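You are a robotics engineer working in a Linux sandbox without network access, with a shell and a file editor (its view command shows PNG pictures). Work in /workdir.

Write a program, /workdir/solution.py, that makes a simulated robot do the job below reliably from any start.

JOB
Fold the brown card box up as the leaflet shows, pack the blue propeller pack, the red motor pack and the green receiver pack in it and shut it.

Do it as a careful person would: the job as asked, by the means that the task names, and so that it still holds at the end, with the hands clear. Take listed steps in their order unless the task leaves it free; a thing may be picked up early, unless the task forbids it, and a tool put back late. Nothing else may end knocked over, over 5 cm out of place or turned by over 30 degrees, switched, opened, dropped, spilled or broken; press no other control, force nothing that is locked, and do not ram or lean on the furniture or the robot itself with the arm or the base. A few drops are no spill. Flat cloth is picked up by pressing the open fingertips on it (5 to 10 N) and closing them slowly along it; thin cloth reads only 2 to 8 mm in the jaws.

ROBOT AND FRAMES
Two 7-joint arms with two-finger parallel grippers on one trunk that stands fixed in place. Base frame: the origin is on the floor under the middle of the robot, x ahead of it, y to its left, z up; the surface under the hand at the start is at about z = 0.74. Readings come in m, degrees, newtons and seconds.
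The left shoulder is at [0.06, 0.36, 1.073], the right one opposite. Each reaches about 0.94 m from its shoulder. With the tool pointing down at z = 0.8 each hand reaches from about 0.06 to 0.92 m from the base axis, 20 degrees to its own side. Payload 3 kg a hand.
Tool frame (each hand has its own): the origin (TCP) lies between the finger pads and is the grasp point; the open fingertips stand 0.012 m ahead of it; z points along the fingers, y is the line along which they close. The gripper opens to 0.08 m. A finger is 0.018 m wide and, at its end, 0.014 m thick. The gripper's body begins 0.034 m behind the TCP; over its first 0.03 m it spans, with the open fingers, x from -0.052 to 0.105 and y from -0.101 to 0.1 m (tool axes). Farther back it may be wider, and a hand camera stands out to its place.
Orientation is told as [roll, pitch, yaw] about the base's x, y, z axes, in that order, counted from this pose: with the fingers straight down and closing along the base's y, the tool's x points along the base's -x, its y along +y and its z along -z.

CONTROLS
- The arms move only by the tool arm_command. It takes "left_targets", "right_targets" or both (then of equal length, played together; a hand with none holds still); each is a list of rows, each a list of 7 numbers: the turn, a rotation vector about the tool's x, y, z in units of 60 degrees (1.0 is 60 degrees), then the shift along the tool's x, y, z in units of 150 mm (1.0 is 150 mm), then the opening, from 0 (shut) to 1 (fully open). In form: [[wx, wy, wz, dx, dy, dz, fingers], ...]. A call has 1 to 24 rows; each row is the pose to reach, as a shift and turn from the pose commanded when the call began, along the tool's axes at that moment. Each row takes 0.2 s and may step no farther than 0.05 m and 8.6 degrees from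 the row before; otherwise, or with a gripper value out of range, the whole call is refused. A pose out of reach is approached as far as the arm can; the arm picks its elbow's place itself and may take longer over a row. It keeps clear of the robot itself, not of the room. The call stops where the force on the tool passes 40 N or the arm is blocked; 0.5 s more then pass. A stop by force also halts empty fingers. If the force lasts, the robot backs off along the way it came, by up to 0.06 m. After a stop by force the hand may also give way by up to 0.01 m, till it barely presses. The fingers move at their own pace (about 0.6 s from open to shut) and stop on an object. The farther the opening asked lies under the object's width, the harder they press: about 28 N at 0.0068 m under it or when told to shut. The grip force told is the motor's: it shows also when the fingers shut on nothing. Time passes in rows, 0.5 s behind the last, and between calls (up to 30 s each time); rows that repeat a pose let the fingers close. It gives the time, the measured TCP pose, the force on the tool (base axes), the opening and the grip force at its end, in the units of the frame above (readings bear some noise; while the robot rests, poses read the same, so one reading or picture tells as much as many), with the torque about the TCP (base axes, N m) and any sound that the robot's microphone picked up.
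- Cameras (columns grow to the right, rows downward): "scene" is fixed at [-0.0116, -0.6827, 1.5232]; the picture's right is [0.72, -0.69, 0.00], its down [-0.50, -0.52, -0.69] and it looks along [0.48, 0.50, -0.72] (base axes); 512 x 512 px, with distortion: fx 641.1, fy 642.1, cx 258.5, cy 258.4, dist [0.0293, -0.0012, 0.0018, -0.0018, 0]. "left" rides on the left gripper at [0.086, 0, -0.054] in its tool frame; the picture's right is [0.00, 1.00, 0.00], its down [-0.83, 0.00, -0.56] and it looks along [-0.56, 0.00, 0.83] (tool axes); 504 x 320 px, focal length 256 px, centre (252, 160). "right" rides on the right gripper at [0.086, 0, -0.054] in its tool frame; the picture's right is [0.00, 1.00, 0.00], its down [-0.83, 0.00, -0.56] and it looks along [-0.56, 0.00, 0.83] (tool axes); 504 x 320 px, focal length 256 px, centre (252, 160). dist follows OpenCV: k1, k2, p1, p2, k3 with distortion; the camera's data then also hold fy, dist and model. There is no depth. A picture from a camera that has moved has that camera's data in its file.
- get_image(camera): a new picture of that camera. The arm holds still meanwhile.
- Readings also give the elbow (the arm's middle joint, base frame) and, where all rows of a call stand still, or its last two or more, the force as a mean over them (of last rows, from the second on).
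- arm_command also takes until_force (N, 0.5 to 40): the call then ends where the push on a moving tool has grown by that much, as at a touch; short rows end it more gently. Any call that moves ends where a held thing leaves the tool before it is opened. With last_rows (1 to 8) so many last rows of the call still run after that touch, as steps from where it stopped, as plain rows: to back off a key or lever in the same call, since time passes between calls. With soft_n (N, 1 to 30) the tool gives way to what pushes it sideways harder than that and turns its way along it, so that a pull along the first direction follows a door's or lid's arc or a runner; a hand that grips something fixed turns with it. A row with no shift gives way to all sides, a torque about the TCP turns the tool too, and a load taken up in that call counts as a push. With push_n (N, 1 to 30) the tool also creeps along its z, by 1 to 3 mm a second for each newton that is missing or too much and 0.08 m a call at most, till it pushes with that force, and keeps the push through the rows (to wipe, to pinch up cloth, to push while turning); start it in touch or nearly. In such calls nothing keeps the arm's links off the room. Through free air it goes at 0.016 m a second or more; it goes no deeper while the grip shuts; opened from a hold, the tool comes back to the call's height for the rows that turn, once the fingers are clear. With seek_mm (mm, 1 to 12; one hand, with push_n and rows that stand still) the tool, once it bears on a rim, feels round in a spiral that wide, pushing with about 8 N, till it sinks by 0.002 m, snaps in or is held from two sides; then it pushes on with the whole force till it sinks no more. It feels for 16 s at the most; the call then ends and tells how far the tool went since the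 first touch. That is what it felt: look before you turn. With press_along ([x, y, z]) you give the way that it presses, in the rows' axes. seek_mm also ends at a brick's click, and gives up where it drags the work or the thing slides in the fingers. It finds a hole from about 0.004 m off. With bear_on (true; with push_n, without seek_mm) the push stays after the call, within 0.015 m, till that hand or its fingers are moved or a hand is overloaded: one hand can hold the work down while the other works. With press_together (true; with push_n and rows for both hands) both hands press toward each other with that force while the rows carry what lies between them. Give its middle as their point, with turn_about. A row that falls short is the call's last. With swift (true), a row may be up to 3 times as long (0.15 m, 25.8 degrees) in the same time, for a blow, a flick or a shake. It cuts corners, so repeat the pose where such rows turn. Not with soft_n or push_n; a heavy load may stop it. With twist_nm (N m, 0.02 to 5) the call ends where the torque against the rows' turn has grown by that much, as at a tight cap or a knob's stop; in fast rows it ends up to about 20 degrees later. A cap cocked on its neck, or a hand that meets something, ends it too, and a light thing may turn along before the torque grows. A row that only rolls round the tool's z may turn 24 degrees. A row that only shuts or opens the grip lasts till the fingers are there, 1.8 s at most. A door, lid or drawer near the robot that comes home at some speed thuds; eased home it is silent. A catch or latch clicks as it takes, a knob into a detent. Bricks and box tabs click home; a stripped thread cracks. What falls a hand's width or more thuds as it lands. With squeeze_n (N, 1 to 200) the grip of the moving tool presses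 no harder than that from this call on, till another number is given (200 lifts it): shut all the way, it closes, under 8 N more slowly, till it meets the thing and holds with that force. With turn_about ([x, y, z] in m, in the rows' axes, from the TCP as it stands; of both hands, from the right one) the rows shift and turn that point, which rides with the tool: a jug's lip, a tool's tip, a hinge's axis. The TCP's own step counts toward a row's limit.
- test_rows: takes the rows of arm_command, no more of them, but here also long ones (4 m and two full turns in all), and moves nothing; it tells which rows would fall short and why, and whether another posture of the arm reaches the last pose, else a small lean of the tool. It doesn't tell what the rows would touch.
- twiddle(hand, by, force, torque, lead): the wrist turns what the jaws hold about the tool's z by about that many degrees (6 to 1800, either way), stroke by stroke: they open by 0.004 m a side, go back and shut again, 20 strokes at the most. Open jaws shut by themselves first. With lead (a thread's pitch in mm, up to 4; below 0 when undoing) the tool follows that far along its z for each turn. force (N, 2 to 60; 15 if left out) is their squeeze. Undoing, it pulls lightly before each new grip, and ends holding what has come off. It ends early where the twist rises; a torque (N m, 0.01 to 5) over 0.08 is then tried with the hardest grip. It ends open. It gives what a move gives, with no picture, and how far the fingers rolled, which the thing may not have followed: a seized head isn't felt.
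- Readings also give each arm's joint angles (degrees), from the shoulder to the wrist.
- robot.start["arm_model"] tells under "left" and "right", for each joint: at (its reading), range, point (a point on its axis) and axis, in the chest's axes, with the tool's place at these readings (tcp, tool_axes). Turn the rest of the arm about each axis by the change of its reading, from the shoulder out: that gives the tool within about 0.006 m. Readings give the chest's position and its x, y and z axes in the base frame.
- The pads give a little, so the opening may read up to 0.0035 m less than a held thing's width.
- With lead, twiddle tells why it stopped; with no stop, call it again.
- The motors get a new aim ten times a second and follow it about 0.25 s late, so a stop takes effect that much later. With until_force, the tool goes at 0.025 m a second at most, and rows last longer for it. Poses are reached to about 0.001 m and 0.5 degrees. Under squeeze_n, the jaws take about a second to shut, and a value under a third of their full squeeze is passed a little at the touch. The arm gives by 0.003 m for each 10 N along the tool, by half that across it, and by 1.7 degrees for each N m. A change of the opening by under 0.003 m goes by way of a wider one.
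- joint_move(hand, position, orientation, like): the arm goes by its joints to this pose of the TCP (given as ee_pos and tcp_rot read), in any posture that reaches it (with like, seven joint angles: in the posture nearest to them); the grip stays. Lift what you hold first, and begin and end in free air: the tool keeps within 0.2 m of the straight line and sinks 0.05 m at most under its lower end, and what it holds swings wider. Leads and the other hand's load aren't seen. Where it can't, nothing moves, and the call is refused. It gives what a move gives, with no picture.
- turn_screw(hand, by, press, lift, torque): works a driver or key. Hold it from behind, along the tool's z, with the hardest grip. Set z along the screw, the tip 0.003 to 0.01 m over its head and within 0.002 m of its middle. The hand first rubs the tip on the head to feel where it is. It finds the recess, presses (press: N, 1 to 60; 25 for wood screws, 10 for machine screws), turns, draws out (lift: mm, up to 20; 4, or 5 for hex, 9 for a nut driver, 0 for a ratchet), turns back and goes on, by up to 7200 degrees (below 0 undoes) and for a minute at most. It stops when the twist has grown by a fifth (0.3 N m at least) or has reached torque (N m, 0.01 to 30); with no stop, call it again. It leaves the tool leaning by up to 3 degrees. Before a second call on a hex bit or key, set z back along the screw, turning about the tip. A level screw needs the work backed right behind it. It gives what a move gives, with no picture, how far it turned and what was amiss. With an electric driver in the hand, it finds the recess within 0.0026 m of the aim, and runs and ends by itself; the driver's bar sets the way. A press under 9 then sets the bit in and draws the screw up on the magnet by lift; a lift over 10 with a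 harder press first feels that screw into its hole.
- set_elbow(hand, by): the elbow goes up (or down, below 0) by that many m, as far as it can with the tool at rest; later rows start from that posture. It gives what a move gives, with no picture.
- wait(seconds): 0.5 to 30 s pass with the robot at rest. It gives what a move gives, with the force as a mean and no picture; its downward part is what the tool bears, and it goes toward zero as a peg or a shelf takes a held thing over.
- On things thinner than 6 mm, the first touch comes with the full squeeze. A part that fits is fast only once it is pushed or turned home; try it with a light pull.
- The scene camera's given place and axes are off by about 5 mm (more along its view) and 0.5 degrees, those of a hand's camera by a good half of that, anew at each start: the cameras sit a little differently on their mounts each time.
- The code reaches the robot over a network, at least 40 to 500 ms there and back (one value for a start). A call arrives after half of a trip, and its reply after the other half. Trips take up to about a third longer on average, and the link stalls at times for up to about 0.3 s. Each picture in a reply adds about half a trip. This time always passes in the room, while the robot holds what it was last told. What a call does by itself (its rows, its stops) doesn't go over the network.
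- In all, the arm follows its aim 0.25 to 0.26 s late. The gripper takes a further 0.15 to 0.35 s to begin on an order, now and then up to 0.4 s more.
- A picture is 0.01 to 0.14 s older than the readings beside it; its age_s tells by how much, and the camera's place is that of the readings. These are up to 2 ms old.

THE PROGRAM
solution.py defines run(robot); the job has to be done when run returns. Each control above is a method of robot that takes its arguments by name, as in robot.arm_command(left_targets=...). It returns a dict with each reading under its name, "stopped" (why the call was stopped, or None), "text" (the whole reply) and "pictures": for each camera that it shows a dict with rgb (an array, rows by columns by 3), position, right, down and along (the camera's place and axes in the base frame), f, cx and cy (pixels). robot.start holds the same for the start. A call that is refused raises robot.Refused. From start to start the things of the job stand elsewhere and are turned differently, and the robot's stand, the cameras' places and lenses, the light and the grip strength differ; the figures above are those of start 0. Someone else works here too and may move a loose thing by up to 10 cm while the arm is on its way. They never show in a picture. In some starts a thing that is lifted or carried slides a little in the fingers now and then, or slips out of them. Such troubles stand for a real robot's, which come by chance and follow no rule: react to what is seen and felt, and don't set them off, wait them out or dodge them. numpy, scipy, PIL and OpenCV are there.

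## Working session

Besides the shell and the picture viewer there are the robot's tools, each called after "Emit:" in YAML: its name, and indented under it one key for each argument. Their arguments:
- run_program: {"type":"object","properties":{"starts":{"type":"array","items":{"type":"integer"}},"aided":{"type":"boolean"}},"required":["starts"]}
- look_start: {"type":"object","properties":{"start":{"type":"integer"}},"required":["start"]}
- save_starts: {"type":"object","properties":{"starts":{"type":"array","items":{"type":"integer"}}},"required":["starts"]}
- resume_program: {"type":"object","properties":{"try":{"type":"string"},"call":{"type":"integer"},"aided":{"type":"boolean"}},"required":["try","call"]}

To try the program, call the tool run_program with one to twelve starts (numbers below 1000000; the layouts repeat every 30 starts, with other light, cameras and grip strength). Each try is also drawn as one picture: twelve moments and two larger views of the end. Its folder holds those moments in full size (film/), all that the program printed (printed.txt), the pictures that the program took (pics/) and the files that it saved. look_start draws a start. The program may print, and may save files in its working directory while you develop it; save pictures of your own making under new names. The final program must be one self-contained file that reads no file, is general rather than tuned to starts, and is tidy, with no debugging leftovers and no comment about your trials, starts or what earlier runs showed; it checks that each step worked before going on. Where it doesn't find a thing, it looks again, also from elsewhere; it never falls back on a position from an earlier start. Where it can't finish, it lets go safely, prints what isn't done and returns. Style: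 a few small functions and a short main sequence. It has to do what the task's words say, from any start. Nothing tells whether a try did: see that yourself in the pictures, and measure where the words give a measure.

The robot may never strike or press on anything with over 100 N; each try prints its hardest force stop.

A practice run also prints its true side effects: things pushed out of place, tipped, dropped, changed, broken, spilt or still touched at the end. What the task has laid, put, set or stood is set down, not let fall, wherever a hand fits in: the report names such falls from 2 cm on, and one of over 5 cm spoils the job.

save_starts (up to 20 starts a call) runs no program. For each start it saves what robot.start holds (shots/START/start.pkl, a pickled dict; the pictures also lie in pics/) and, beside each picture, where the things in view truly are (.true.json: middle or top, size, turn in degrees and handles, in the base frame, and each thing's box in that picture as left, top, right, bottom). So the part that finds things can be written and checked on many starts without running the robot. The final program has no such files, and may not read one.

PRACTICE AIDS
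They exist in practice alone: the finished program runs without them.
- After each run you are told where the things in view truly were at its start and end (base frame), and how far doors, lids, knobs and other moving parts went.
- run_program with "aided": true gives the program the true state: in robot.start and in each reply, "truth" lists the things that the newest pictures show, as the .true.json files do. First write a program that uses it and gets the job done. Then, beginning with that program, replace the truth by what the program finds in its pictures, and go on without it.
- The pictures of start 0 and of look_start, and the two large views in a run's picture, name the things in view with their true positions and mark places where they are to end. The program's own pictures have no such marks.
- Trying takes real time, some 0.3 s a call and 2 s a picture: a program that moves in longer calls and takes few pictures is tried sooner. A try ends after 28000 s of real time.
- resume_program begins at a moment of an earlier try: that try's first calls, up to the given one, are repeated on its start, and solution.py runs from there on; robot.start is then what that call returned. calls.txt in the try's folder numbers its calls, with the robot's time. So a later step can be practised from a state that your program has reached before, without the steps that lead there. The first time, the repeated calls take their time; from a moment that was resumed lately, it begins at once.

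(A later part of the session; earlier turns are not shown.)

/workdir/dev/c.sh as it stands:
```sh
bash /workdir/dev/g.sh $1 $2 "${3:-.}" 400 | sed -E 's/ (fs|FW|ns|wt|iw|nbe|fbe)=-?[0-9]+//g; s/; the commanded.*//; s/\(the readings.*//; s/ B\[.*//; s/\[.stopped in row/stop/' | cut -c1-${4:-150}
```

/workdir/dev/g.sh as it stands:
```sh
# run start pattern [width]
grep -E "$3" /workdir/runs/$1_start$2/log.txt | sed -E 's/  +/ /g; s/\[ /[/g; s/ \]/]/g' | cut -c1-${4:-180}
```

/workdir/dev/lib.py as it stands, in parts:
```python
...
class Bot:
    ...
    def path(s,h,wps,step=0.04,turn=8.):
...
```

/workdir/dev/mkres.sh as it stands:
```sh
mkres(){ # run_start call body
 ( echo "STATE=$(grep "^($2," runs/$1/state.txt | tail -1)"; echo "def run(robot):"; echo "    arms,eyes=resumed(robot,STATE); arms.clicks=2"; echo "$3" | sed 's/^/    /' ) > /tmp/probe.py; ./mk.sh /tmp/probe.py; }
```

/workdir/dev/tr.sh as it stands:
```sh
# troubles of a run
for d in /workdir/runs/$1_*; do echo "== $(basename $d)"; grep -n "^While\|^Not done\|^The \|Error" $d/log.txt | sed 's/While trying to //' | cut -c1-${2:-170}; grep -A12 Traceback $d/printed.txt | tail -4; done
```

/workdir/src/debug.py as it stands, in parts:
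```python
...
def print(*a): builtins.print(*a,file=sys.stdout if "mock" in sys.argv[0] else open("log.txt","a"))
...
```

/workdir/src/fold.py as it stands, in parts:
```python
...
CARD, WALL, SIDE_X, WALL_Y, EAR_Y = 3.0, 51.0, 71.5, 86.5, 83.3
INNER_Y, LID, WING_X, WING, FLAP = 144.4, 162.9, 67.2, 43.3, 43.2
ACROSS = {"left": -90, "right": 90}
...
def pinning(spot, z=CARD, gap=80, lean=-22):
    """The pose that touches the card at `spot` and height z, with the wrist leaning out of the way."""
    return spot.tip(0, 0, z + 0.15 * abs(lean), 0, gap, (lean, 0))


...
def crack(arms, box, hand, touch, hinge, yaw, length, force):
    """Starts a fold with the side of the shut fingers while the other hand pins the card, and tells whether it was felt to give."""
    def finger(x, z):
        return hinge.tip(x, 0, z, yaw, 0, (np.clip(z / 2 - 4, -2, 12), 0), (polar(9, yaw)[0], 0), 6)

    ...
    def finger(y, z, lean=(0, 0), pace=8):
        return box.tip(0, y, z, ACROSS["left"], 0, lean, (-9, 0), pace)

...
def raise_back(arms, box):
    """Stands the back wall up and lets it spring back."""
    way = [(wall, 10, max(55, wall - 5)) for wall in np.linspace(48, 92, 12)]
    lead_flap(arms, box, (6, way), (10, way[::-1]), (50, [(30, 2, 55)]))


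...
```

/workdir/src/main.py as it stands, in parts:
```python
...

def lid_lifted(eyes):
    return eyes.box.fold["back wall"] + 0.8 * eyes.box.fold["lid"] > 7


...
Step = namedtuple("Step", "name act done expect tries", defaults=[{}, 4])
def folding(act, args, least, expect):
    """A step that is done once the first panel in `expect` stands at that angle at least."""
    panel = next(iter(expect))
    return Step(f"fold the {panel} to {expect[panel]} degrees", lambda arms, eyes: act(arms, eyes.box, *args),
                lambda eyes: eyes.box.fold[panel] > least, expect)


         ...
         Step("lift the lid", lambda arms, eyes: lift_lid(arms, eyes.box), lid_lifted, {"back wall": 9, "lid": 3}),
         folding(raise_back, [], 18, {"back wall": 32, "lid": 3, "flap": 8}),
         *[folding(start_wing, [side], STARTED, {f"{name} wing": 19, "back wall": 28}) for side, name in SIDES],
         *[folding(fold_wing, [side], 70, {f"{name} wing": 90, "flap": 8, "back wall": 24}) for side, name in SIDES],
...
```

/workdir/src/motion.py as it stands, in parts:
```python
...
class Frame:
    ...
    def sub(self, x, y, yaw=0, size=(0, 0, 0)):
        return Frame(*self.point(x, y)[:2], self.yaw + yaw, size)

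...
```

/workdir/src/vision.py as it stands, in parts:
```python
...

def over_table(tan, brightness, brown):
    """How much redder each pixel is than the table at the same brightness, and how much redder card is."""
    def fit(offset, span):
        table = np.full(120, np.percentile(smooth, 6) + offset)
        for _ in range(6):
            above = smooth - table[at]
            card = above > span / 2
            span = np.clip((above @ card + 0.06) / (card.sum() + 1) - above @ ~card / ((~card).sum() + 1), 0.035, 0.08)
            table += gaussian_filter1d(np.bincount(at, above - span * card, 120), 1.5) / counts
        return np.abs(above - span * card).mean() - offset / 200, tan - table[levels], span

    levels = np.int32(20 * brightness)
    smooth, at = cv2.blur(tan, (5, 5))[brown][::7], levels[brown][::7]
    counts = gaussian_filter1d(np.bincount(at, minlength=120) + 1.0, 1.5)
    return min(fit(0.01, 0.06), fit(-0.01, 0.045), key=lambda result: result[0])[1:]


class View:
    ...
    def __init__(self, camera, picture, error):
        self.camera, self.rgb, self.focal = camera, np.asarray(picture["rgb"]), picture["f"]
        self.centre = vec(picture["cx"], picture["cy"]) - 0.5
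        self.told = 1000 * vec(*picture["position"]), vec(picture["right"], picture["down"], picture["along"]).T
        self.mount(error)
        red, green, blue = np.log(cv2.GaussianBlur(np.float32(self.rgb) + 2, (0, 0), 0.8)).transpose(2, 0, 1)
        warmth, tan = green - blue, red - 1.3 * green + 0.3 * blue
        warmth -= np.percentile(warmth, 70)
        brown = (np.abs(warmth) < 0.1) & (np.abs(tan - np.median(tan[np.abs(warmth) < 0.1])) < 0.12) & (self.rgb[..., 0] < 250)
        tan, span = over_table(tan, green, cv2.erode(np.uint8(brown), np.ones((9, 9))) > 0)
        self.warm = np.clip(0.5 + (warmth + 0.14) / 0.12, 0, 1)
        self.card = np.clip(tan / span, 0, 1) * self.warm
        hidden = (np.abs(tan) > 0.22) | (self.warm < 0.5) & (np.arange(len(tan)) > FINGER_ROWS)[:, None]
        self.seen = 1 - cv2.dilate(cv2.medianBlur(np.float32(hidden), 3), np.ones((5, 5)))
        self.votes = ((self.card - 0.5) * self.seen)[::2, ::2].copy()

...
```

```bash
cd /workdir; sed -n 200,380p src/vision.py; diff old/src_129/fold.py src/fold.py | head -60
```

```text
    return *unpack(change), np.sum(np.abs(misses(change)) < 1.5) / max(40, sum(pair[-1] for pair in pairs))


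def climb(score, start, steps, halvings):
    """Changes one value at a time by ever smaller steps as long as the score grows."""
    best, top = start, score(start)
    for part in 0.5 ** np.arange(halvings):
        moved = True
        while moved:
            moved = False
            for index, sign in product(np.flatnonzero(steps), (1, -1)):
                trial = best + sign * part * steps * (np.arange(len(best)) == index)
                if (value := score(trial)) > top:
                    best, top, moved = trial, value, True
    return best


def find_shape(views, guesses, loose):
    """The shape near one of the guesses that covers the card best, with a liking for the first; only `loose` folds may change."""
    def score(guess, shape):
        return agreement(views, shape) - 0.4 * np.abs(shape - guess)[3:].sum() - 1e6 * (shape[3:].min() < -6)

    found = []
    for guess in guesses:
        moved = climb(partial(score, guess), guess, np.r_[24, 24, 6, FLAT], 3)
        found.append(climb(partial(score, guess), moved, np.r_[4, 4, 1, 16 * loose], 4))
    return max(found, key=partial(score, guesses[0]))


def search(views, shape, reach):
    """The likeliest few places of the box round about the given one."""
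    shifts = np.arange(-reach, reach + 1, 45)
    places = [shape + np.r_[x, y, yaw, 0 * shape[3:]] for x, y, yaw in product(shifts, shifts, (-30, -15, 0, 15, 30))]
    return sorted(places, key=partial(agreement, views))[-3:]


def find_leaflet(views):
    """The middle of the leaflet's foot, where the table meets white paper along a straight line."""
    grid = np.dstack(np.broadcast_arrays(*np.meshgrid(np.arange(440, 800, 1.5), np.arange(-600, 300, 3)), TABLE + CARD))
    edge = 0
    for view in views:
        grey = sample(1 - view.warm, view.pixels(grid))
        warm = sample(view.warm, view.pixels(grid))
        edge = np.maximum(edge, np.roll(warm, 2, axis=1) * np.roll(grey, -2, axis=1))
    length = cv2.GaussianBlur(cv2.blur(edge, (1, int(LEAFLET / 3)), borderType=cv2.BORDER_CONSTANT), (0, 0), 1.5)
    return Frame(*grid[np.unravel_index(length.argmax(), length.shape)][:2], 0) if length.max() > 0.3 else None


def patches(view, pack):
    """The outlines of the patches of the pack's colour that lie wholly in the picture."""
    rgb = cv2.GaussianBlur(np.float32(view.rgb), (0, 0), 0.6) + 4
    own, others = rgb[..., pack.channel], np.delete(rgb, pack.channel, axis=2).max(axis=2)
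    mask = cv2.morphologyEx(np.uint8(1 - others / own > pack.purity), cv2.MORPH_CLOSE, np.ones((5, 5)))
    hulls = [cv2.convexHull(blob)[:, 0] for blob in cv2.findContours(mask, cv2.RETR_EXTERNAL, cv2.CHAIN_APPROX_SIMPLE)[0]]
    return [np.float32(hull) for hull in hulls if cv2.contourArea(hull) >= 120 and hull.min() > 0 and (hull + 1 < mask.shape[::-1]).all()]


def pack_spots(view, pack):
    """The places where a patch of the pack's colour stands on a footprint of its size, each with its misfit."""
    length, width, height = pack.size
    for hull, (size, doubt) in product(patches(view, pack), ((pack.size, 0), ((length, height, width), 2))):
        area, foot = cv2.intersectConvexConvex(*[np.float32(view.on_plane(hull, z)) for z in (1, size[2] + 1)])
        if area > 100:
            (x, y), sides, yaw = cv2.minAreaRect(foot)
            spot = Frame(x, y, yaw + 90 * (sides[1] > sides[0]), size=size)
            yield np.abs(np.sort(sides)[::-1] + 2 - size[:2]).max() + doubt + 20 * max(0, 0.85 - area / np.prod(sides)), spot


def block(pack, pose):
    """The pack's corners, for a pose told as its middle and three angles."""
    return pose[:3] + vec(*product((-0.5, 0.5), repeat=3)) * pack.size @ turn("xyz", pose[3:]).T


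def walls_between(box, *points):
    """The corners of those of the tray's walls that have one of the two points on either side."""
    corners = vec((-SIDE_X, -EAR_Y), (-SIDE_X, EAR_Y), (SIDE_X, EAR_Y), (SIDE_X, -EAR_Y))
    return [vec(box.point(*start), box.point(*end), box.point(*end, WALL), box.point(*start, WALL))
            for start, end in zip(corners, corners[1:]) if np.prod((box.local(points)[:, :2] - start) @ (start + end)) < 0]


def fit_block(views, pack, box):
    """The pose in which the pack best covers the patches of its colour in several views, if it does cover them."""
    def overlaps(pose):
        for view, hulls in shown:
            own = cv2.convexHull(np.float32(view.pixels(block(pack, pose))))
            hidden = sum(cv2.intersectConvexConvex(own, np.float32(view.pixels(wall)))[0] for wall in walls_between(box, view.place, pose[:3]))
            common, area = max((cv2.intersectConvexConvex(own, hull)[0], cv2.contourArea(hull)) for hull in hulls)
            yield 2 * common / (max(common, cv2.contourArea(own) - hidden) + area)

    def score(pose):
        return sum(overlaps(pose)) - 0.03 * max(0, TABLE - block(pack, pose)[:, 2].min())

    shown = [(view, hulls) for view in views if (hulls := patches(view, pack))]
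    if len(shown) < 2:
        return None
    start = max((vec(*view.on_plane(hull, 30).mean(axis=0), TABLE + 30, 0, 0, 0) for view, hulls in shown for hull in hulls), key=score)
    pose = max((climb(score, start + (0, 0, 0, roll, 40, yaw), vec(8, 8, 8, 16, 16, 16), 5) for roll in (0, 90) for yaw in range(0, 360, 45)), key=score)
    return pose if sorted(overlaps(pose))[-2] > 0.8 else None


def leaning_spot(pack, pose):
    """The spot of a pack in any pose, with its x running uphill; of a nearly square pack the steeper edge counts as the length."""
    axes, corners = [axis * np.copysign(1, axis[2]) for axis in turn("xyz", pose[3:]).T], block(pack, pose)
    long = int(pack.size[0] < 1.2 * pack.size[1] and axes[1][2] > axes[0][2])
    spot = Frame(*pose[:2], np.degrees(np.arctan2(*(4 * axes[long] - axes[long][2] * axes[2])[1::-1])))
    size = np.ptp(spot.local(corners)[:, 0]), pack.size[1 - long], corners[:, 2].max() - TABLE
    return Frame(*pose[:2], spot.yaw, size, np.degrees(np.arcsin(axes[long][2].clip(0, 1))))


class Eyes:
    """Keeps track of the box, its folds, the packs and the leaflet with the two hand cameras."""

    def __init__(self, arms):
        self.arms, self.mounts = arms, np.zeros((len(HANDS), len(MOUNT_SPREAD)))
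        self.packs, self.hindered, self.recent, self.leaflet = {}, Counter(), [], None
        self.believe(np.r_[MID_REACH, 0, FLAT])

    def believe(self, shape):
        self.shape, self.box = shape, Frame(*shape[:3])
        self.box.fold = dict(zip(FOLDS, shape[3:]))

    def folded(self, angles):
        return np.r_[self.shape[:3], list({**self.box.fold, **angles}.values())]

    def views(self, cameras=HANDS):
        return [View(camera, self.arms.look(camera), self.mounts[HANDS.index(camera)]) for camera in cameras]

    def find_things(self, views):
        """Finds the flat blank, the leaflet and the packs, sets the cameras' mounts right, and tells whether all views agree."""
        rough = find_shape(views, search(views, self.shape, 180), FLAT)
        shape, mounts, fit = refine(views, rough, np.zeros_like(self.mounts), FLAT, MOUNT_SPREAD)
        self.leaflet = find_leaflet(views)
        if fit < 0.85 or not self.leaflet:
            return False
        self.mounts = mounts
        self.believe(shape)
        self.see_packs(views)
        return True

    def see_box(self, expect, cameras=HANDS):
        """Looks at the box after a step that was to bring the folds in `expect` to those angles, and tells whether it was found."""
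        views = self.views(cameras)
        worked = np.array([name in expect for name in FOLDS])
        spread = 3 * (worked | np.isin(FOLDS, CREEPING) & (self.shape[3:] > 25))
        guesses = [self.folded(expect), self.shape]
        shape, _, fit = refine(views, find_shape(views, guesses, worked), self.mounts, spread)
        if fit < 0.7:
            guesses = [shape, *search(views, guesses[0], 135), *search(views, guesses[1], 135)]
            anew, _, better = refine(views, find_shape(views, guesses, FLAT + 1), self.mounts, FLAT + 3)
            shape, fit = (anew, better) if better > 0.72 else (shape, fit)
        if fit > 0.6:
            self.believe(np.r_[shape[:3], np.maximum(shape[3:], 0)])
            self.see_packs(views)
        return fit > 0.6

    def see_packs(self, views):
        """Notes where the packs are that these views show whole, and returns those packs."""
        seen = {}
        for pack in PACKS:
            misfit, spot = min((found for view in views for found in pack_spots(view, pack)), key=lambda found: found[0], default=(99, None))
            if misfit < 5.5:
                seen[pack] = spot
        self.packs.update(seen)
        return seen

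    def see_pack(self, pack):
        self.recent = [*self.recent[-3:], *self.views(["left"])]
        return pack in self.see_packs(self.recent[-1:])

    def see_leaning(self, pack):
        """Makes out, from the last four looks for it, a pack that does not lie flat."""
        if (pose := fit_block(self.recent, pack, self.box)) is not None:
            self.packs[pack] = leaning_spot(pack, pose)
        return pose is not None
55c55
<     touch = poses[hand]
---
>     touch, sprung = poses[hand], box.fold["back wall"] + box.fold["lid"]
57c57
<     arc = [box.axes @ (0, *polar(reach, 180 - angle) + (reach, 25)) for angle in np.linspace(0, box.fold["back wall"] + 5, 8)]
---
>     arc = [box.axes @ (0, *polar(reach, 180 - angle) + (reach, 25)) for angle in np.linspace(0, sprung + 6, 8)]
64,65c64,66
<     travel(arms, box, HIGH + 20, left=box.tip(0, 125, 0), right=box.tip(0, -260, 0))
<     arms.go("left", box.tip(0, 125, 100), box.tip(0, 125, 25, pace=12))
---
>     travel(arms, box, HIGH + 20, left=box.tip(0, 135, 0), right=box.tip(0, -260, 0))
>     arms.go("left", box.tip(0, 135, 100))
>     arms.move(left=[box.tip(0, 135, 25, pace=5)], until_force=12)
295,299d295
< def on_lid(box, wall, lid, along=151, across=-CARD / 2, pace=16):
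<     """The right hand's pose with its fingertips on the outside of the lid."""
<     return box.tip(0, *lid_point(wall, lid, along, across), ACROSS["right"], 64, (0, -50), (-9, 0), pace)
< 
< 
302c298,299
<     return crack(arms, box, "right", pinning(box.sub(0, -200, ACROSS["left"]), lean=-10), box.sub(0, -WALL_Y - WALL - LID, -90), 180, FLAP, 14)
---
>     touch = pinning(box.sub(0, 76, ACROSS["left"]), z=54, lean=-36)
>     return crack(arms, box, "right", touch, box.sub(30, -WALL_Y - WALL - LID, -90), 180, FLAP, 12)
305,306c302,303
< def raise_back(arms, box):
<     """Lifts the lid by the flap's edge, stands the back wall up by it and lets it spring back."""
---
> def lift_lid(arms, box):
>     """Lifts the lid by the flap's edge till it stays off the table."""
311,315c308,332
<     under = max(2, box.fold["back wall"])
<     pin_end(arms, box, "left", 76, finger(272, under), 26, HIGH, z=54, lean=-36)
<     arms.go("right", *lowered(finger(272, under)), finger(243, under, 4), *[finger(243, angle, 8) for angle in np.linspace(under, 40, 6)], rest=1)
<     arms.go("right", *[on_lid(box, angle, 21, 180) for angle in np.linspace(32, 90, 10)], rest=3)
<     arms.go("right", *[on_lid(box, angle, 0, 180) for angle in np.linspace(97, 22, 11)], on_lid(box, 22, 0, 240))
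---
>     way = [finger(238, angle, 10) for angle in np.linspace(2, 58, 9)]
>     pin_end(arms, box, "left", 76, finger(272, 2), 26, z=54, lean=-36)
>     arms.go("right", *lowered(finger(272, 2)), finger(243, 2, 4), *way, rest=2)
>     arms.go("right", *way[:0:-1], finger(280, 6), finger(290, 20))
> 
> 
> def lead_flap(arms, box, *strokes):
>     """Takes the flap between the fingers and leads it; a stroke is their gap and the back wall's, the lid's and the fingers' angles on the way."""
>     def fork(wall, lid, flap, heading, gap, out=-14, pace=15):
>         y, z = lid_point(wall, lid, LID + polar(28, flap)[0], polar(28, flap)[1]) + polar(out, 180 - heading)
>         return box.tip(30, y, z, 0, gap, (0, heading - 90), pace=pace)
> 
>     wall, lid, flap = (box.fold[name] for name in ("back wall", "lid", "flap"))
>     pin_end(arms, box, "left", 76, fork(wall, lid, flap, 55, 56, 70), 26, 140, z=54, lean=-36)
>     arms.go("right", fork(wall, lid, flap, 55, 56, 70, 40), fork(wall, lid, flap, 55, 56), rest=1)
>     arms.go("right", *[fork(wall + (45 - wall) * k, lid + (8 - lid) * k, flap, 55, 56 - 50 * k) for k in np.linspace(0, 1, 12)], rest=2)
>     for gap, way in strokes:
>         arms.go("right", *[fork(wall, lid, heading - wall - lid, heading, gap) for wall, lid, heading in way], rest=2)
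>     arms.go("right", arms.shifted("right", -64 * arms.aim["right"].axes[:, 2], pace=30))
> 
> 
```

```bash
cd /workdir; python3 - <<'E'
import sys; sys.path.insert(0,'dev'); from ed import sub
sub('src/fold.py',[('''    touch = pinning(box.sub(0, 76, ACROSS["left"]), z=54, lean=-36)
    return crack(arms, box, "right", touch, box.sub(30, -WALL_Y - WALL - LID, -90), 180, FLAP, 12)
''','''    touch = pinning(box.sub(0, -200, ACROSS["left"]), lean=-10)
    return crack(arms, box, "right", touch, box.sub(15, -WALL_Y - WALL - LID, -90), 180, FLAP, 14)
''')])
sub('src/main.py',[('''def lid_lifted(eyes):
    return eyes.box.fold["back wall"] + 0.8 * eyes.box.fold["lid"] > 7
''','''def lid_lifted(eyes, least=7):
    return eyes.box.fold["back wall"] + 0.8 * eyes.box.fold["lid"] > least
'''),
('''         folding(raise_back, [], 18, {"back wall": 32, "lid": 3, "flap": 8}),
''','''         Step("fold the back wall", lambda arms, eyes: raise_back(arms, eyes.box), partial(lid_lifted, least=20), {"back wall": 32, "lid": 3, "flap": 8}),
''')])
E
cat /tmp/s.py; ls runs/129_start278/pics | head -20; . dev/mkres.sh; mkres 129_start281 152 "work(arms,eyes,COVER); work(arms,eyes,PACKING); work(arms,eyes,SHUTTING)"
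```

```text
import sys,json,cv2,numpy as np
src=''.join(open(f'/workdir/src/{n}.py').read() for n in('motion','fold','vision','main')); exec(src)
def pic(f):
    j=json.load(open(f.replace('.png','.json'))); j['rgb']=cv2.imread(f)[...,::-1].copy(); return j
if __name__=='__main__':
    rows=[]
    for f in sys.argv[1:]:
        p=pic(f); v=View('left',p,np.zeros(7)); g=lambda a:cv2.cvtColor(np.uint8(255*a),cv2.COLOR_GRAY2BGR)
        rows.append(np.hstack([p['rgb'][...,::-1],g(v.card),g(v.seen)]))
    cv2.imwrite('/tmp/a.png',np.vstack(rows))
000_left.json
000_left.png
000_right.json
000_right.png
000_scene.json
000_scene.png
002_left.json
002_left.png
003_right.json
003_right.png
006_left.json
006_left.png
007_right.json
007_right.png
009_left.json
009_left.png
010_right.json
010_right.png
013_left.json
013_left.png
built
```

Emit:
resume_program:
  try: "129_start281"
  call: 152
  aided: true

```text
start 281: the program ran to its end; ended at 871 s after 231 calls; force stops 1, the hardest at 40 N; side effects: none; picture: runs/135_start281/film.png
truly, at the start (base frame, m): brown card box middle [0.471, -0.012, 0.741], turned 173.0 degrees; blue propeller pack middle [0.431, 0.246, 0.749], turned 149.0 degrees; brown card box inside top [0.471, -0.013, 0.743], turned 173.0 degrees; red motor pack middle [0.523, 0.285, 0.75], turned -91.0 degrees; green receiver pack middle [0.609, 0.233, 0.748], turned -31.0 degrees; box leaflet middle [0.749, -0.07, 0.873], turned -90.0 degrees; brown card box left back ear middle [0.554, -0.134, 0.741], turned to 0.0 degrees (shut 90.0, open 0.0); brown card box left side middle [0.567, -0.023, 0.741], turned to -0.0 degrees (shut 90.0, open 0.0); brown card box left lid wing middle [0.53, -0.243, 0.741], turned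 to 0.0 degrees (shut 90.0, open 0.0); brown card box back wall middle [0.457, -0.123, 0.741], turned to -0.0 degrees (shut 90.0, open 0.0); brown card box lid middle [0.444, -0.229, 0.741], turned to 0.0 degrees (shut 90.0, open 0.0); brown card box left front ear middle [0.581, 0.088, 0.741], turned to -0.0 degrees (shut 90.0, open 0.0); brown card box front wall middle [0.484, 0.1, 0.741], turned to -0.0 degrees (shut 90.0, open 0.0); brown card box right back ear middle [0.361, -0.111, 0.741], turned to 0.0 degrees (shut 90.0, open 0.0); brown card box inner wall middle [0.491, 0.157, 0.741], turned to 0.0 degrees (shut 90.0, open 0.0); brown card box right side middle [0.374, 0.0, 0.741], turned to -0.0 degrees (shut 90.0, open 0.0)
truly, at the end (base frame, m): brown card box middle [0.471, 0.047, 0.741], turned 175.0 degrees; brown card box wall top middle [0.478, 0.13, 0.792], turned to 92.7 degrees (shut 90.0, open 0.0); brown card box lid flap middle [0.477, 0.122, 0.773], turned to 87.6 degrees (shut 90.0, open 0.0); brown card box front wall middle [0.478, 0.133, 0.767], turned to 89.4 degrees (shut 90.0, open 0.0); brown card box inner wall middle [0.478, 0.126, 0.767], turned to 86.5 degrees (shut 90.0, open 0.0); brown card box lid middle [0.47, 0.04, 0.793], turned to 92.0 degrees (shut 90.0, open 0.0); brown card box left lid wing middle [0.538, 0.037, 0.773], turned to 88.5 degrees (shut 90.0, open 0.0); brown card box back wall middle [0.463, -0.041, 0.767], turned to 87.5 degrees (shut 90.0, open 0.0); brown card box left side middle [0.542, 0.04, 0.767], turned to 89.5 degrees (shut 90.0, open 0.0); brown card box right lid wing middle [0.403, 0.049, 0.773], turned to 89.0 degrees (shut 90.0, open 0.0); brown card box right side middle [0.399, 0.053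, 0.767], turned to 89.5 degrees (shut 90.0, open 0.0); box leaflet middle [0.749, -0.07, 0.873], turned -90.0 degrees
truly, parts that move: brown card box left back ear turns from 90 (shut) to 0 (open) degrees: 0 at the start, 0 to 90 on the way, 89.4 at the end; brown card box left side turns from 90 (shut) to 0 (open) degrees: -0 at the start, -0 to 89.5 on the way, 89.5 at the end; brown card box left lid wing turns from 90 (shut) to 0 (open) degrees: 0 at the start, 0 to 172 on the way, 88.5 at the end; brown card box back wall turns from 90 (shut) to 0 (open) degrees: -0 at the start, -0.3 to 90.5 on the way, 87.5 at the end; brown card box lid turns from 90 (shut) to 0 (open) degrees: 0 at the start, -2.4 to 92 on the way, 92 at the end; brown card box left front ear turns from 90 (shut) to 0 (open) degrees: -0 at the start, -0 to 89.7 on the way, 89.6 at the end; brown card box front wall turns from 90 (shut) to 0 (open) degrees: -0 at the start, -0 to 90.5 on the way, 89.4 at the end; brown card box right back ear turns from 90 (shut) to 0 (open) degrees: 0 at the start, 0 to 90 on the way, 89.4 at the end
```

```bash
cd /workdir; bash dev/tr.sh 135; bash dev/c.sh 135 281 "SEE|stop|lead_flap|lift_lid|tuck|leant" 190
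```

```text
== 135_start281
SEE[22] box True 0.94 [460.5 -23.1 -1.7] err [-0.1 0.3 0.1]
[26] lift_lid:480 R[0.1 -338.2 6.2] g63.7/0 F[0 0 -1] b[0 3 0]-0 f=26 stop 16 (left hand): the force on the tool passed its limit at 40 N 
[27] lift_lid:480 b[0 3 0]-0 f=26 
[28] lift_lid:480 L[0.5 75.6 51.2] g80.0/0 F[0 0 0] R[-0.7 -242.7 178.] g63.7/0 F[1 -1 1] b[-1 39 1]-0 f=24 
[29] lift_lid:480 L[0.4 75.6 51.2] g80.0/0 F[0 0 0] R[-0.4 -218.5 194.4] g63.7/0 F[0 0 0] b[-1 39 1]-0 f=24 
[30] lift_lid:481 R[-0.3 -357.3 26.5] g63.7/0 F[0 0 0] b[-1 39 1]-0 f=24 
[31] lift_lid:481 R[-0.5 -364.6 92.7] g63.7/0 F[-1 0 1] b[-1 39 1]-0 f=24 
SEE[35] box True 1.0 [461. 16.5 -1.8] err [-0.2 0.8 0.] iw95/88 bw0/-0 l1/0
[39] lift_lid:480 lF[-4 1 27] R[-0.2 -311. 85.5] g64.2/0 F[0 -1 -1] b[1 1 0]-0 t1 l=10 f=28 
[40] lift_lid:480 lF[-3 1 27] R[-0.9 -219. 194.7] g64.2/0 F[0 -1 0] b[1 1 1]-0 t1 l=14 f=28 
[41] lift_lid:481 lF[-2 0 26] R[0.1 -358. 25.8] g64.2/0 F[-1 -1 0] b[1 1 -1]-0 f=24 
[42] lift_lid:481 lF[-2 1 26] R[-0.7 -365.2 91.7] g64.2/0 F[1 0 0] b[1 1 -1]-0 f=24 
SEE[45] box True 0.95 [461.4 17.2 -1.8] err [-0.5 0.6 0.2] wt85/91 iw95/88 bw12/13 l1/-1
[49] lead_flap:492 lF[-1 -2 28] R[30. -309.9 51.7] g56.1/0 F[0 0 1] b[1 0 0]-0 f=24 
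[50] lead_flap:493 lF[-1 -1 28] R[29. -220.8 183.9] g7.2/3 F[0 -2 2] b[1 0 0]-0 l=12 f=14 
[51] lead_flap:495 lF[-1 -1 28] R[30.3 -52.1 225.8] g7.2/3 F[1 -1 2] b[1 0 0]-0 l=10 
[52] lead_flap:495 lF[-1 -1 28] R[29.7 -214.9 188.8] g10.2/0 F[0 -1 0] b[1 0 0]-0 l=2 f=11 
[53] lead_flap:495 lF[-1 0 28] R[28.8 -276.7 125.2] g49.9/0 F[0 0 0] b[1 0 0]-0 f=11 
[54] lead_flap:496 lF[0 1 27] R[28.8 -313.8 177.7] g49.9/0 F[0 -1 0] b[1 0 0]-0 f=11 
SEE[58] box True 0.92 [461.8 18.1 -1.8] err [-0.3 0.4 0.2] wt85/92 iw95/87 bw31 l0/-1 f13/11
SEE[83] box True 0.91 [463.6 19.8 -2.2] err [-0.3 0.5 -0.1] wt85/92 iw95/87
SEE[112] box True 0.92 [461.7 20.2 -2.9] err [0.1 0.6 0.1] wt85/92 iw95/87
SEE[129] box True 0.92 [464.1 28.3 -3.7] err [0.5 0.6 0.] wt85/92 iw95/87 bw23/24 f0/8 fw93/89
SEE[146] box True 0.89 [466.1 32.3 -4.5] err [0.2 0.8 0.1] wt85/92 iw95/87 bw23/23 f4/8 nw91/90
[150] lead_flap:492 lF[-2 1 25] R[31.5 -299.6 85.5] g56.2/0 F[0 0 0] b[0 0 -1]-1 l=-2 fw=89 nw=89 f=8 
[151] lead_flap:493 lF[-2 1 24] R[29.8 -227.4 179.5] g6.7/0 F[0 0 0] b[0 0 -1]-1 l=2 fw=89 nw=89 f=10 
[152] lead_flap:495 R[30.2 -279.4 99.1] g4.7/3 F[-1 -1 1] b[3 1 -1]-1 fw=89 nw=89 f=79 stop 11 (right hand): the held thing left the tool
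[153] lead_flap:495 b[2 1 -1]-1 fw=89 nw=89 f=79 
[154] lead_flap:495 L[0.1 76.3 58.9] g79.9/0 F[-5 -1 29] R[30.1 -286.7 62.4] g4.2/1 F[1 -3 1] b[3 1 -1]-1 fw=89 nw=89 f=113 
[155] lead_flap:495 lF[-4 0 28] R[29.8 -187.6 199.4] g8.3/0 F[0 -1 1] b[3 1 -1]-1 l=3 fw=89 nw=89 f=63 
[156] lead_flap:495 lF[-4 0 28] R[30.2 -251.5 150.2] g8.2/0 F[-1 -1 0] b[3 1 -1]-1 fw=89 nw=89 f=63 
[157] lead_flap:495 lF[-4 -1 28] R[30.5 -265.6 134.] g49.9/0 F[0 0 0] b[3 1 -1]-1 fw=89 nw=89 f=58 
[158] lead_flap:496 lF[-3 0 28] R[30.7 -268.6 197.2] g49.9/0 F[1 -1 0] b[3 1 -1]-1 fw=89 nw=89 f=58 
SEE[162] box True 0.9 [468.8 34.6 -5.] err [-0.2 1.3 0.2] wt85/93 iw95/86 bw28/28 f56/58
SEE[165] blue True [468.8 34.6 -5.] err [-0.2 1.2 0.2] wt85/93 iw95/86
[171] set_down:1056 L[-0. -39.2 14.5] g32.8/22 F[0 0 0] b[0 -2 -1]0 bw=28 f=58 stop 12 (left hand): the force on the tool changed by as much as was asked
SEE[175] blue True [468.8 34.6 -5.] err [-0.2 1.2 0.3] wt85/93 iw95/86
SEE[178] box True 0.88 [469. 34.5 -5.] err [0. 1.1 0.3] wt85/93 iw95/86
SEE[181] red True [469. 34.5 -5.] err [-0. 1.1 0.3] wt85/93 iw95/86
[187] set_down:1056 L[32.4 25.8 12.3] g39.2/22 F[1 0 0] b[0 -2 0]-0 fw=89 bw=28 f=58 stop 12 (left hand): the force on the tool changed by as much as was asked
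SEE[191] red True [469. 34.5 -5.] err [-0. 0.9 0.3] wt85/93 iw95/86
SEE[194] box True 0.9 [468.9 34.5 -5.] err [-0.1 0.8 0.3] wt85/93 iw95/86
SEE[197] green True [468.9 34.5 -5.] err [-0.1 0.7 0.3] wt85/93 iw95/86
[203] set_down:1056 L[-27. 25.7 13.5] g32.7/22 F[-1 0 1] b[0 0 0]-0 bw=28 f=58 stop 12 (left hand): the force on the tool changed by as much as was asked
SEE[207] green False [468.9 34.5 -5.] err [-0.1 0.9 0.3] wt85/93 iw95/86
SEE[209] green True [468.9 34.5 -5.] err [-0.1 0.7 0.3] wt85/93 iw95/86
SEE[212] box True 0.88 [469.3 34.5 -5.] err [0.3 0.8 0.3] wt85/93 iw95/86
SEE[221] box True 0.9 [469.6 42.6 -5.] err [-1.4 0.4 0.3] wt85/93 iw95/86 bw90 l63/63
[222] tuck_flap:558 L[-1.2 64.8 131.6] g33.6/0 F[1 0 0] b[1 -1 0]-0 l=63 fw=89 nw=89 f=57 
[223] tuck_flap:559 R[0.1 -94.1 42.] g63.9/0 F[0 0 0] b[1 1 0]-0 l=58 fw=89 bw=90 nw=89 f=66 
[224] tuck_flap:560 L[-0.2 57.4 120.8] g43.2/0 F[0 0 1] b[1 1 0]-0 l=61 fw=89 bw=90 nw=89 f=58 
[225] tuck_flap:561 L[-0.3 52.9 107.3] g32.6/1 F[0 3 1] rF[0 -3 0] b[1 1 0]-0 l=66 fw=89 bw=90 nw=89 f=104 
[226] tuck_flap:562 L[-0.1 61.1 77.1] g32.6/1 F[0 3 1] rF[0 -3 0] b[1 1 0]-0 l=77 bw=90 nw=89 f=105 
[227] tuck_flap:565 L[-0.4 67.2 57.] g30.5/0 F[0 0 0] b[1 4 0]-0 l=92 bw=88 nw=89 f=88 
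[228] tuck_flap:566 L[0. 65.3 78.7] g30.5/0 F[-1 -1 -1] R[0.4 -109. 42.3] g63.9/0 F[1 0 0] b[1 4 0]-0 l=92 bw=88 nw=89 f=88 
SEE[231] box True 0.89 [470.9 47.1 -5.] err [0.3 0.3 0.] wt85/93 iw95/86 bw87/88 l89/92 f87/88
```

```bash
cd /workdir; python3 /tmp/s.py runs/129_start278/pics/002_left.png runs/129_start278/pics/006_left.png runs/129_start278/pics/003_right.png
```

```text
(no output)
```

View /tmp/a.png

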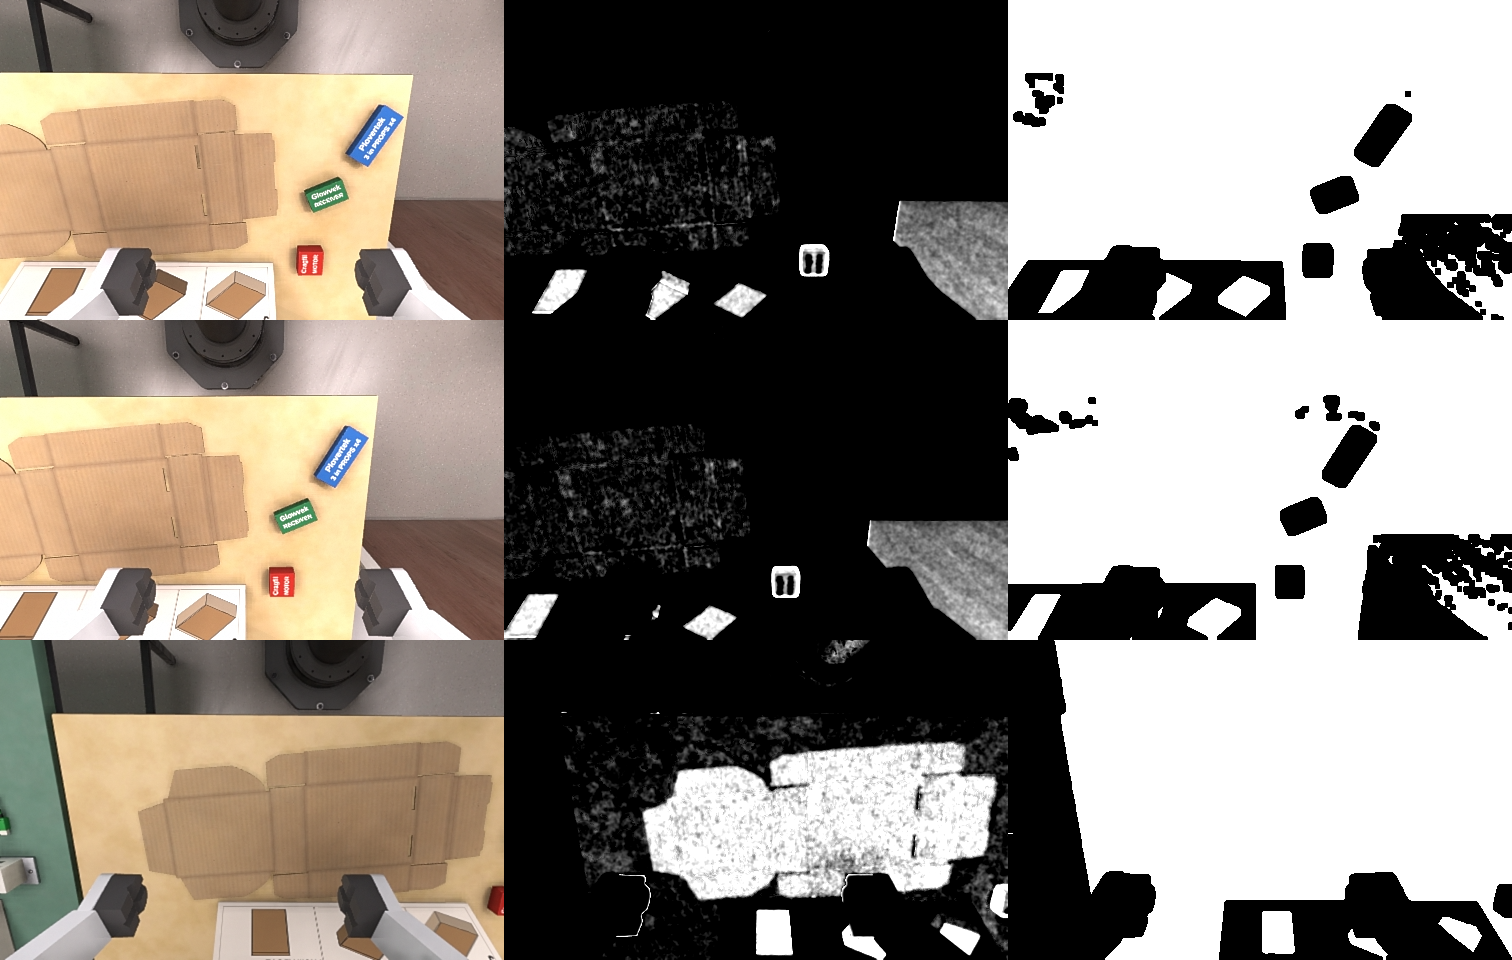

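```bash
cd /workdir; python3 - <<'E'
import sys; sys.path.insert(0,'dev'); from ed import sub
sub('src/fold.py',[('''finger(238, angle, 10) for angle''','''finger(np.interp(angle, (2, 16), (247, 238)), angle, 10) for angle'''),
('finger(243, 2, 4), *way','finger(247, 2, 4), *way'),('56 - 50 * k','56 - 46 * k')])
E
cat > /tmp/h.py <<'E'
import sys,cv2,numpy as np
for f in sys.argv[1:]:
    rgb=cv2.imread(f)[...,::-1]
    red, green, blue = np.log(cv2.GaussianBlur(np.float32(rgb) + 2, (0, 0), 0.8)).transpose(2, 0, 1)
    warmth, tan = green - blue, red - 1.3 * green + 0.3 * blue
    warmth -= np.percentile(warmth, 70)
    w=np.abs(warmth)<0.1; sat=rgb[...,0]>=250
    print(f,'warm',w.mean().round(2),'sat share',sat[w].mean().round(2))
    for g0 in np.arange(4.8,5.6,0.05):
        m=w&(green>g0)&(green<g0+.05)
        if m.sum()>50: print(' ',round(g0,2),m.sum(),sat[m].mean().round(2),np.percentile(tan[m],(5,25,50,75,95)).round(3))
E
python3 /tmp/h.py runs/129_start278/pics/002_left.png runs/129_start278/pics/003_right.png
cat > /tmp/h2.py <<'E'
import sys,cv2,numpy as np,glob
seen={}
for d in sorted(glob.glob('/workdir/runs/1[0-3]*_start*'))+sorted(glob.glob('/workdir/runs/0[7-9]*_start*')):
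  s=d.split('start')[-1]
  for cam,n in (('left','002'),('right','003')):
    f=f'{d}/pics/{n}_{cam}.png'
    if (s,cam) in seen: continue
    import os
    if not os.path.exists(f): continue
    rgb=cv2.imread(f)[...,::-1]
    red, green, blue = np.log(cv2.GaussianBlur(np.float32(rgb) + 2, (0, 0), 0.8)).transpose(2, 0, 1)
    warmth= green - blue; warmth -= np.percentile(warmth, 70)
    w=np.abs(warmth)<0.1; sat=rgb[...,0]>=250
    seen[s,cam]=(round(sat[w].mean(),2),f)
print(len(seen)); 
for v in sorted(seen.values())[::-1][:12]: print(v)
E
python3 /tmp/h2.py
```

```text
runs/129_start278/pics/002_left.png warm 0.5 sat share 0.41
  4.8 437 0.0 [0.057 0.157 0.171 0.181 0.202]
  4.85 1231 0.0 [0.062 0.165 0.176 0.202 0.21 ]
  4.9 3786 0.0 [0.144 0.167 0.174 0.203 0.212]
  4.95 3339 0.0 [0.121 0.166 0.172 0.177 0.203]
  5.0 5578 0.0 [0.141 0.167 0.171 0.175 0.201]
  5.05 7112 0.0 [0.133 0.162 0.166 0.169 0.174]
  5.1 8705 0.0 [0.125 0.156 0.16  0.163 0.167]
  5.15 6602 0.0 [0.111 0.15  0.154 0.157 0.162]
  5.2 5017 0.0 [0.102 0.14  0.147 0.15  0.155]
  5.25 3418 0.05 [0.063 0.103 0.135 0.145 0.15 ]
  5.3 2409 0.49 [0.041 0.096 0.1   0.105 0.111]
  5.35 5111 0.99 [0.054 0.066 0.075 0.086 0.096]
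  5.4 11792 1.0 [0.012 0.026 0.038 0.048 0.057]
  5.45 7686 1.0 [-0.032 -0.019 -0.008  0.003  0.012]
  5.5 7080 1.0 [-0.078 -0.071 -0.065 -0.049 -0.034]
runs/129_start278/pics/003_right.png warm 0.55 sat share 0.0
  4.8 8855 0.0 [0.128 0.137 0.141 0.144 0.15 ]
  4.85 7304 0.0 [0.116 0.131 0.134 0.138 0.142]
  4.9 5260 0.0 [0.095 0.123 0.127 0.13  0.135]
  4.95 7663 0.0 [0.09  0.117 0.12  0.124 0.129]
  5.0 2932 0.0 [0.078 0.102 0.118 0.121 0.126]
  5.05 1959 0.0 [0.07  0.076 0.081 0.086 0.1  ]
  5.1 4713 0.0 [0.071 0.076 0.08  0.085 0.091]
  5.15 8834 0.0 [0.073 0.078 0.082 0.086 0.092]
  5.2 6505 0.0 [0.07  0.077 0.081 0.085 0.091]
  5.25 9475 0.0 [0.069 0.074 0.077 0.081 0.086]
  5.3 7895 0.0 [0.059 0.065 0.069 0.073 0.077]
  5.35 72 0.0 [0.05  0.056 0.059 0.064 0.067]
76
(np.float64(0.41), '/workdir/runs/129_start278/pics/002_left.png')
(np.float64(0.26), '/workdir/runs/125_start293/pics/003_right.png')
(np.float64(0.12), '/workdir/runs/116_start250/pics/003_right.png')
(np.float64(0.01), '/workdir/runs/125_start282/pics/003_right.png')
(np.float64(0.0), '/workdir/runs/129_start281/pics/003_right.png')
(np.float64(0.0), '/workdir/runs/129_start281/pics/002_left.png')
(np.float64(0.0), '/workdir/runs/129_start280/pics/003_right.png')
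(np.float64(0.0), '/workdir/runs/129_start280/pics/002_left.png')
(np.float64(0.0), '/workdir/runs/129_start279/pics/003_right.png')
(np.float64(0.0), '/workdir/runs/129_start279/pics/002_left.png')
(np.float64(0.0), '/workdir/runs/129_start278/pics/003_right.png')
(np.float64(0.0), '/workdir/runs/129_start277/pics/003_right.png')
```

```bash
cd /workdir; python3 - <<'E'
import sys; sys.path.insert(0,'dev'); from ed import sub
sub('src/vision.py',[('''def over_table(tan, brightness, brown):
    """How much redder each pixel is than the table at the same brightness, and how much redder card is."""
''','''def over_table(tan, brightness, brown, glare):
    """How much redder each pixel is than the table at the same brightness, and how much redder card is; in `glare` only card may look brown."""
'''),
('np.full(120, np.percentile(smooth, 6) + offset)','np.full(120, palest + offset)'),
('''    counts = gaussian_filter1d(np.bincount(at, minlength=120) + 1.0, 1.5)
''','''    counts = gaussian_filter1d(np.bincount(at, minlength=120) + 1.0, 1.5)
    palest = min(np.percentile(smooth, 6), np.percentile(smooth, 85) - 0.075 * glare)
'''),
('''        brown = (np.abs(warmth) < 0.1) & (np.abs(tan - np.median(tan[np.abs(warmth) < 0.1])) < 0.12) & (self.rgb[..., 0] < 250)
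        tan, span = over_table(tan, green, cv2.erode(np.uint8(brown), np.ones((9, 9))) > 0)
''','''        warm, clipped = np.abs(warmth) < 0.1, self.rgb[..., 0] >= 250
        brown = warm & ~clipped & (np.abs(tan - np.median(tan[warm])) < 0.12)
        tan, span = over_table(tan, green, cv2.erode(np.uint8(brown), np.ones((9, 9))) > 0, clipped[warm].mean() > 0.2)
''')])
E
python3 /tmp/s.py runs/129_start278/pics/002_left.png runs/129_start278/pics/009_left.png runs/125_start293/pics/003_right.png $(ls runs/125_start293/pics/*right.png | sed -n '12p;22p');  . dev/mkres.sh; mkres 129_start273 186 "work(arms,eyes,COVER); work(arms,eyes,PACKING); work(arms,eyes,SHUTTING)"
```

```text
built
```

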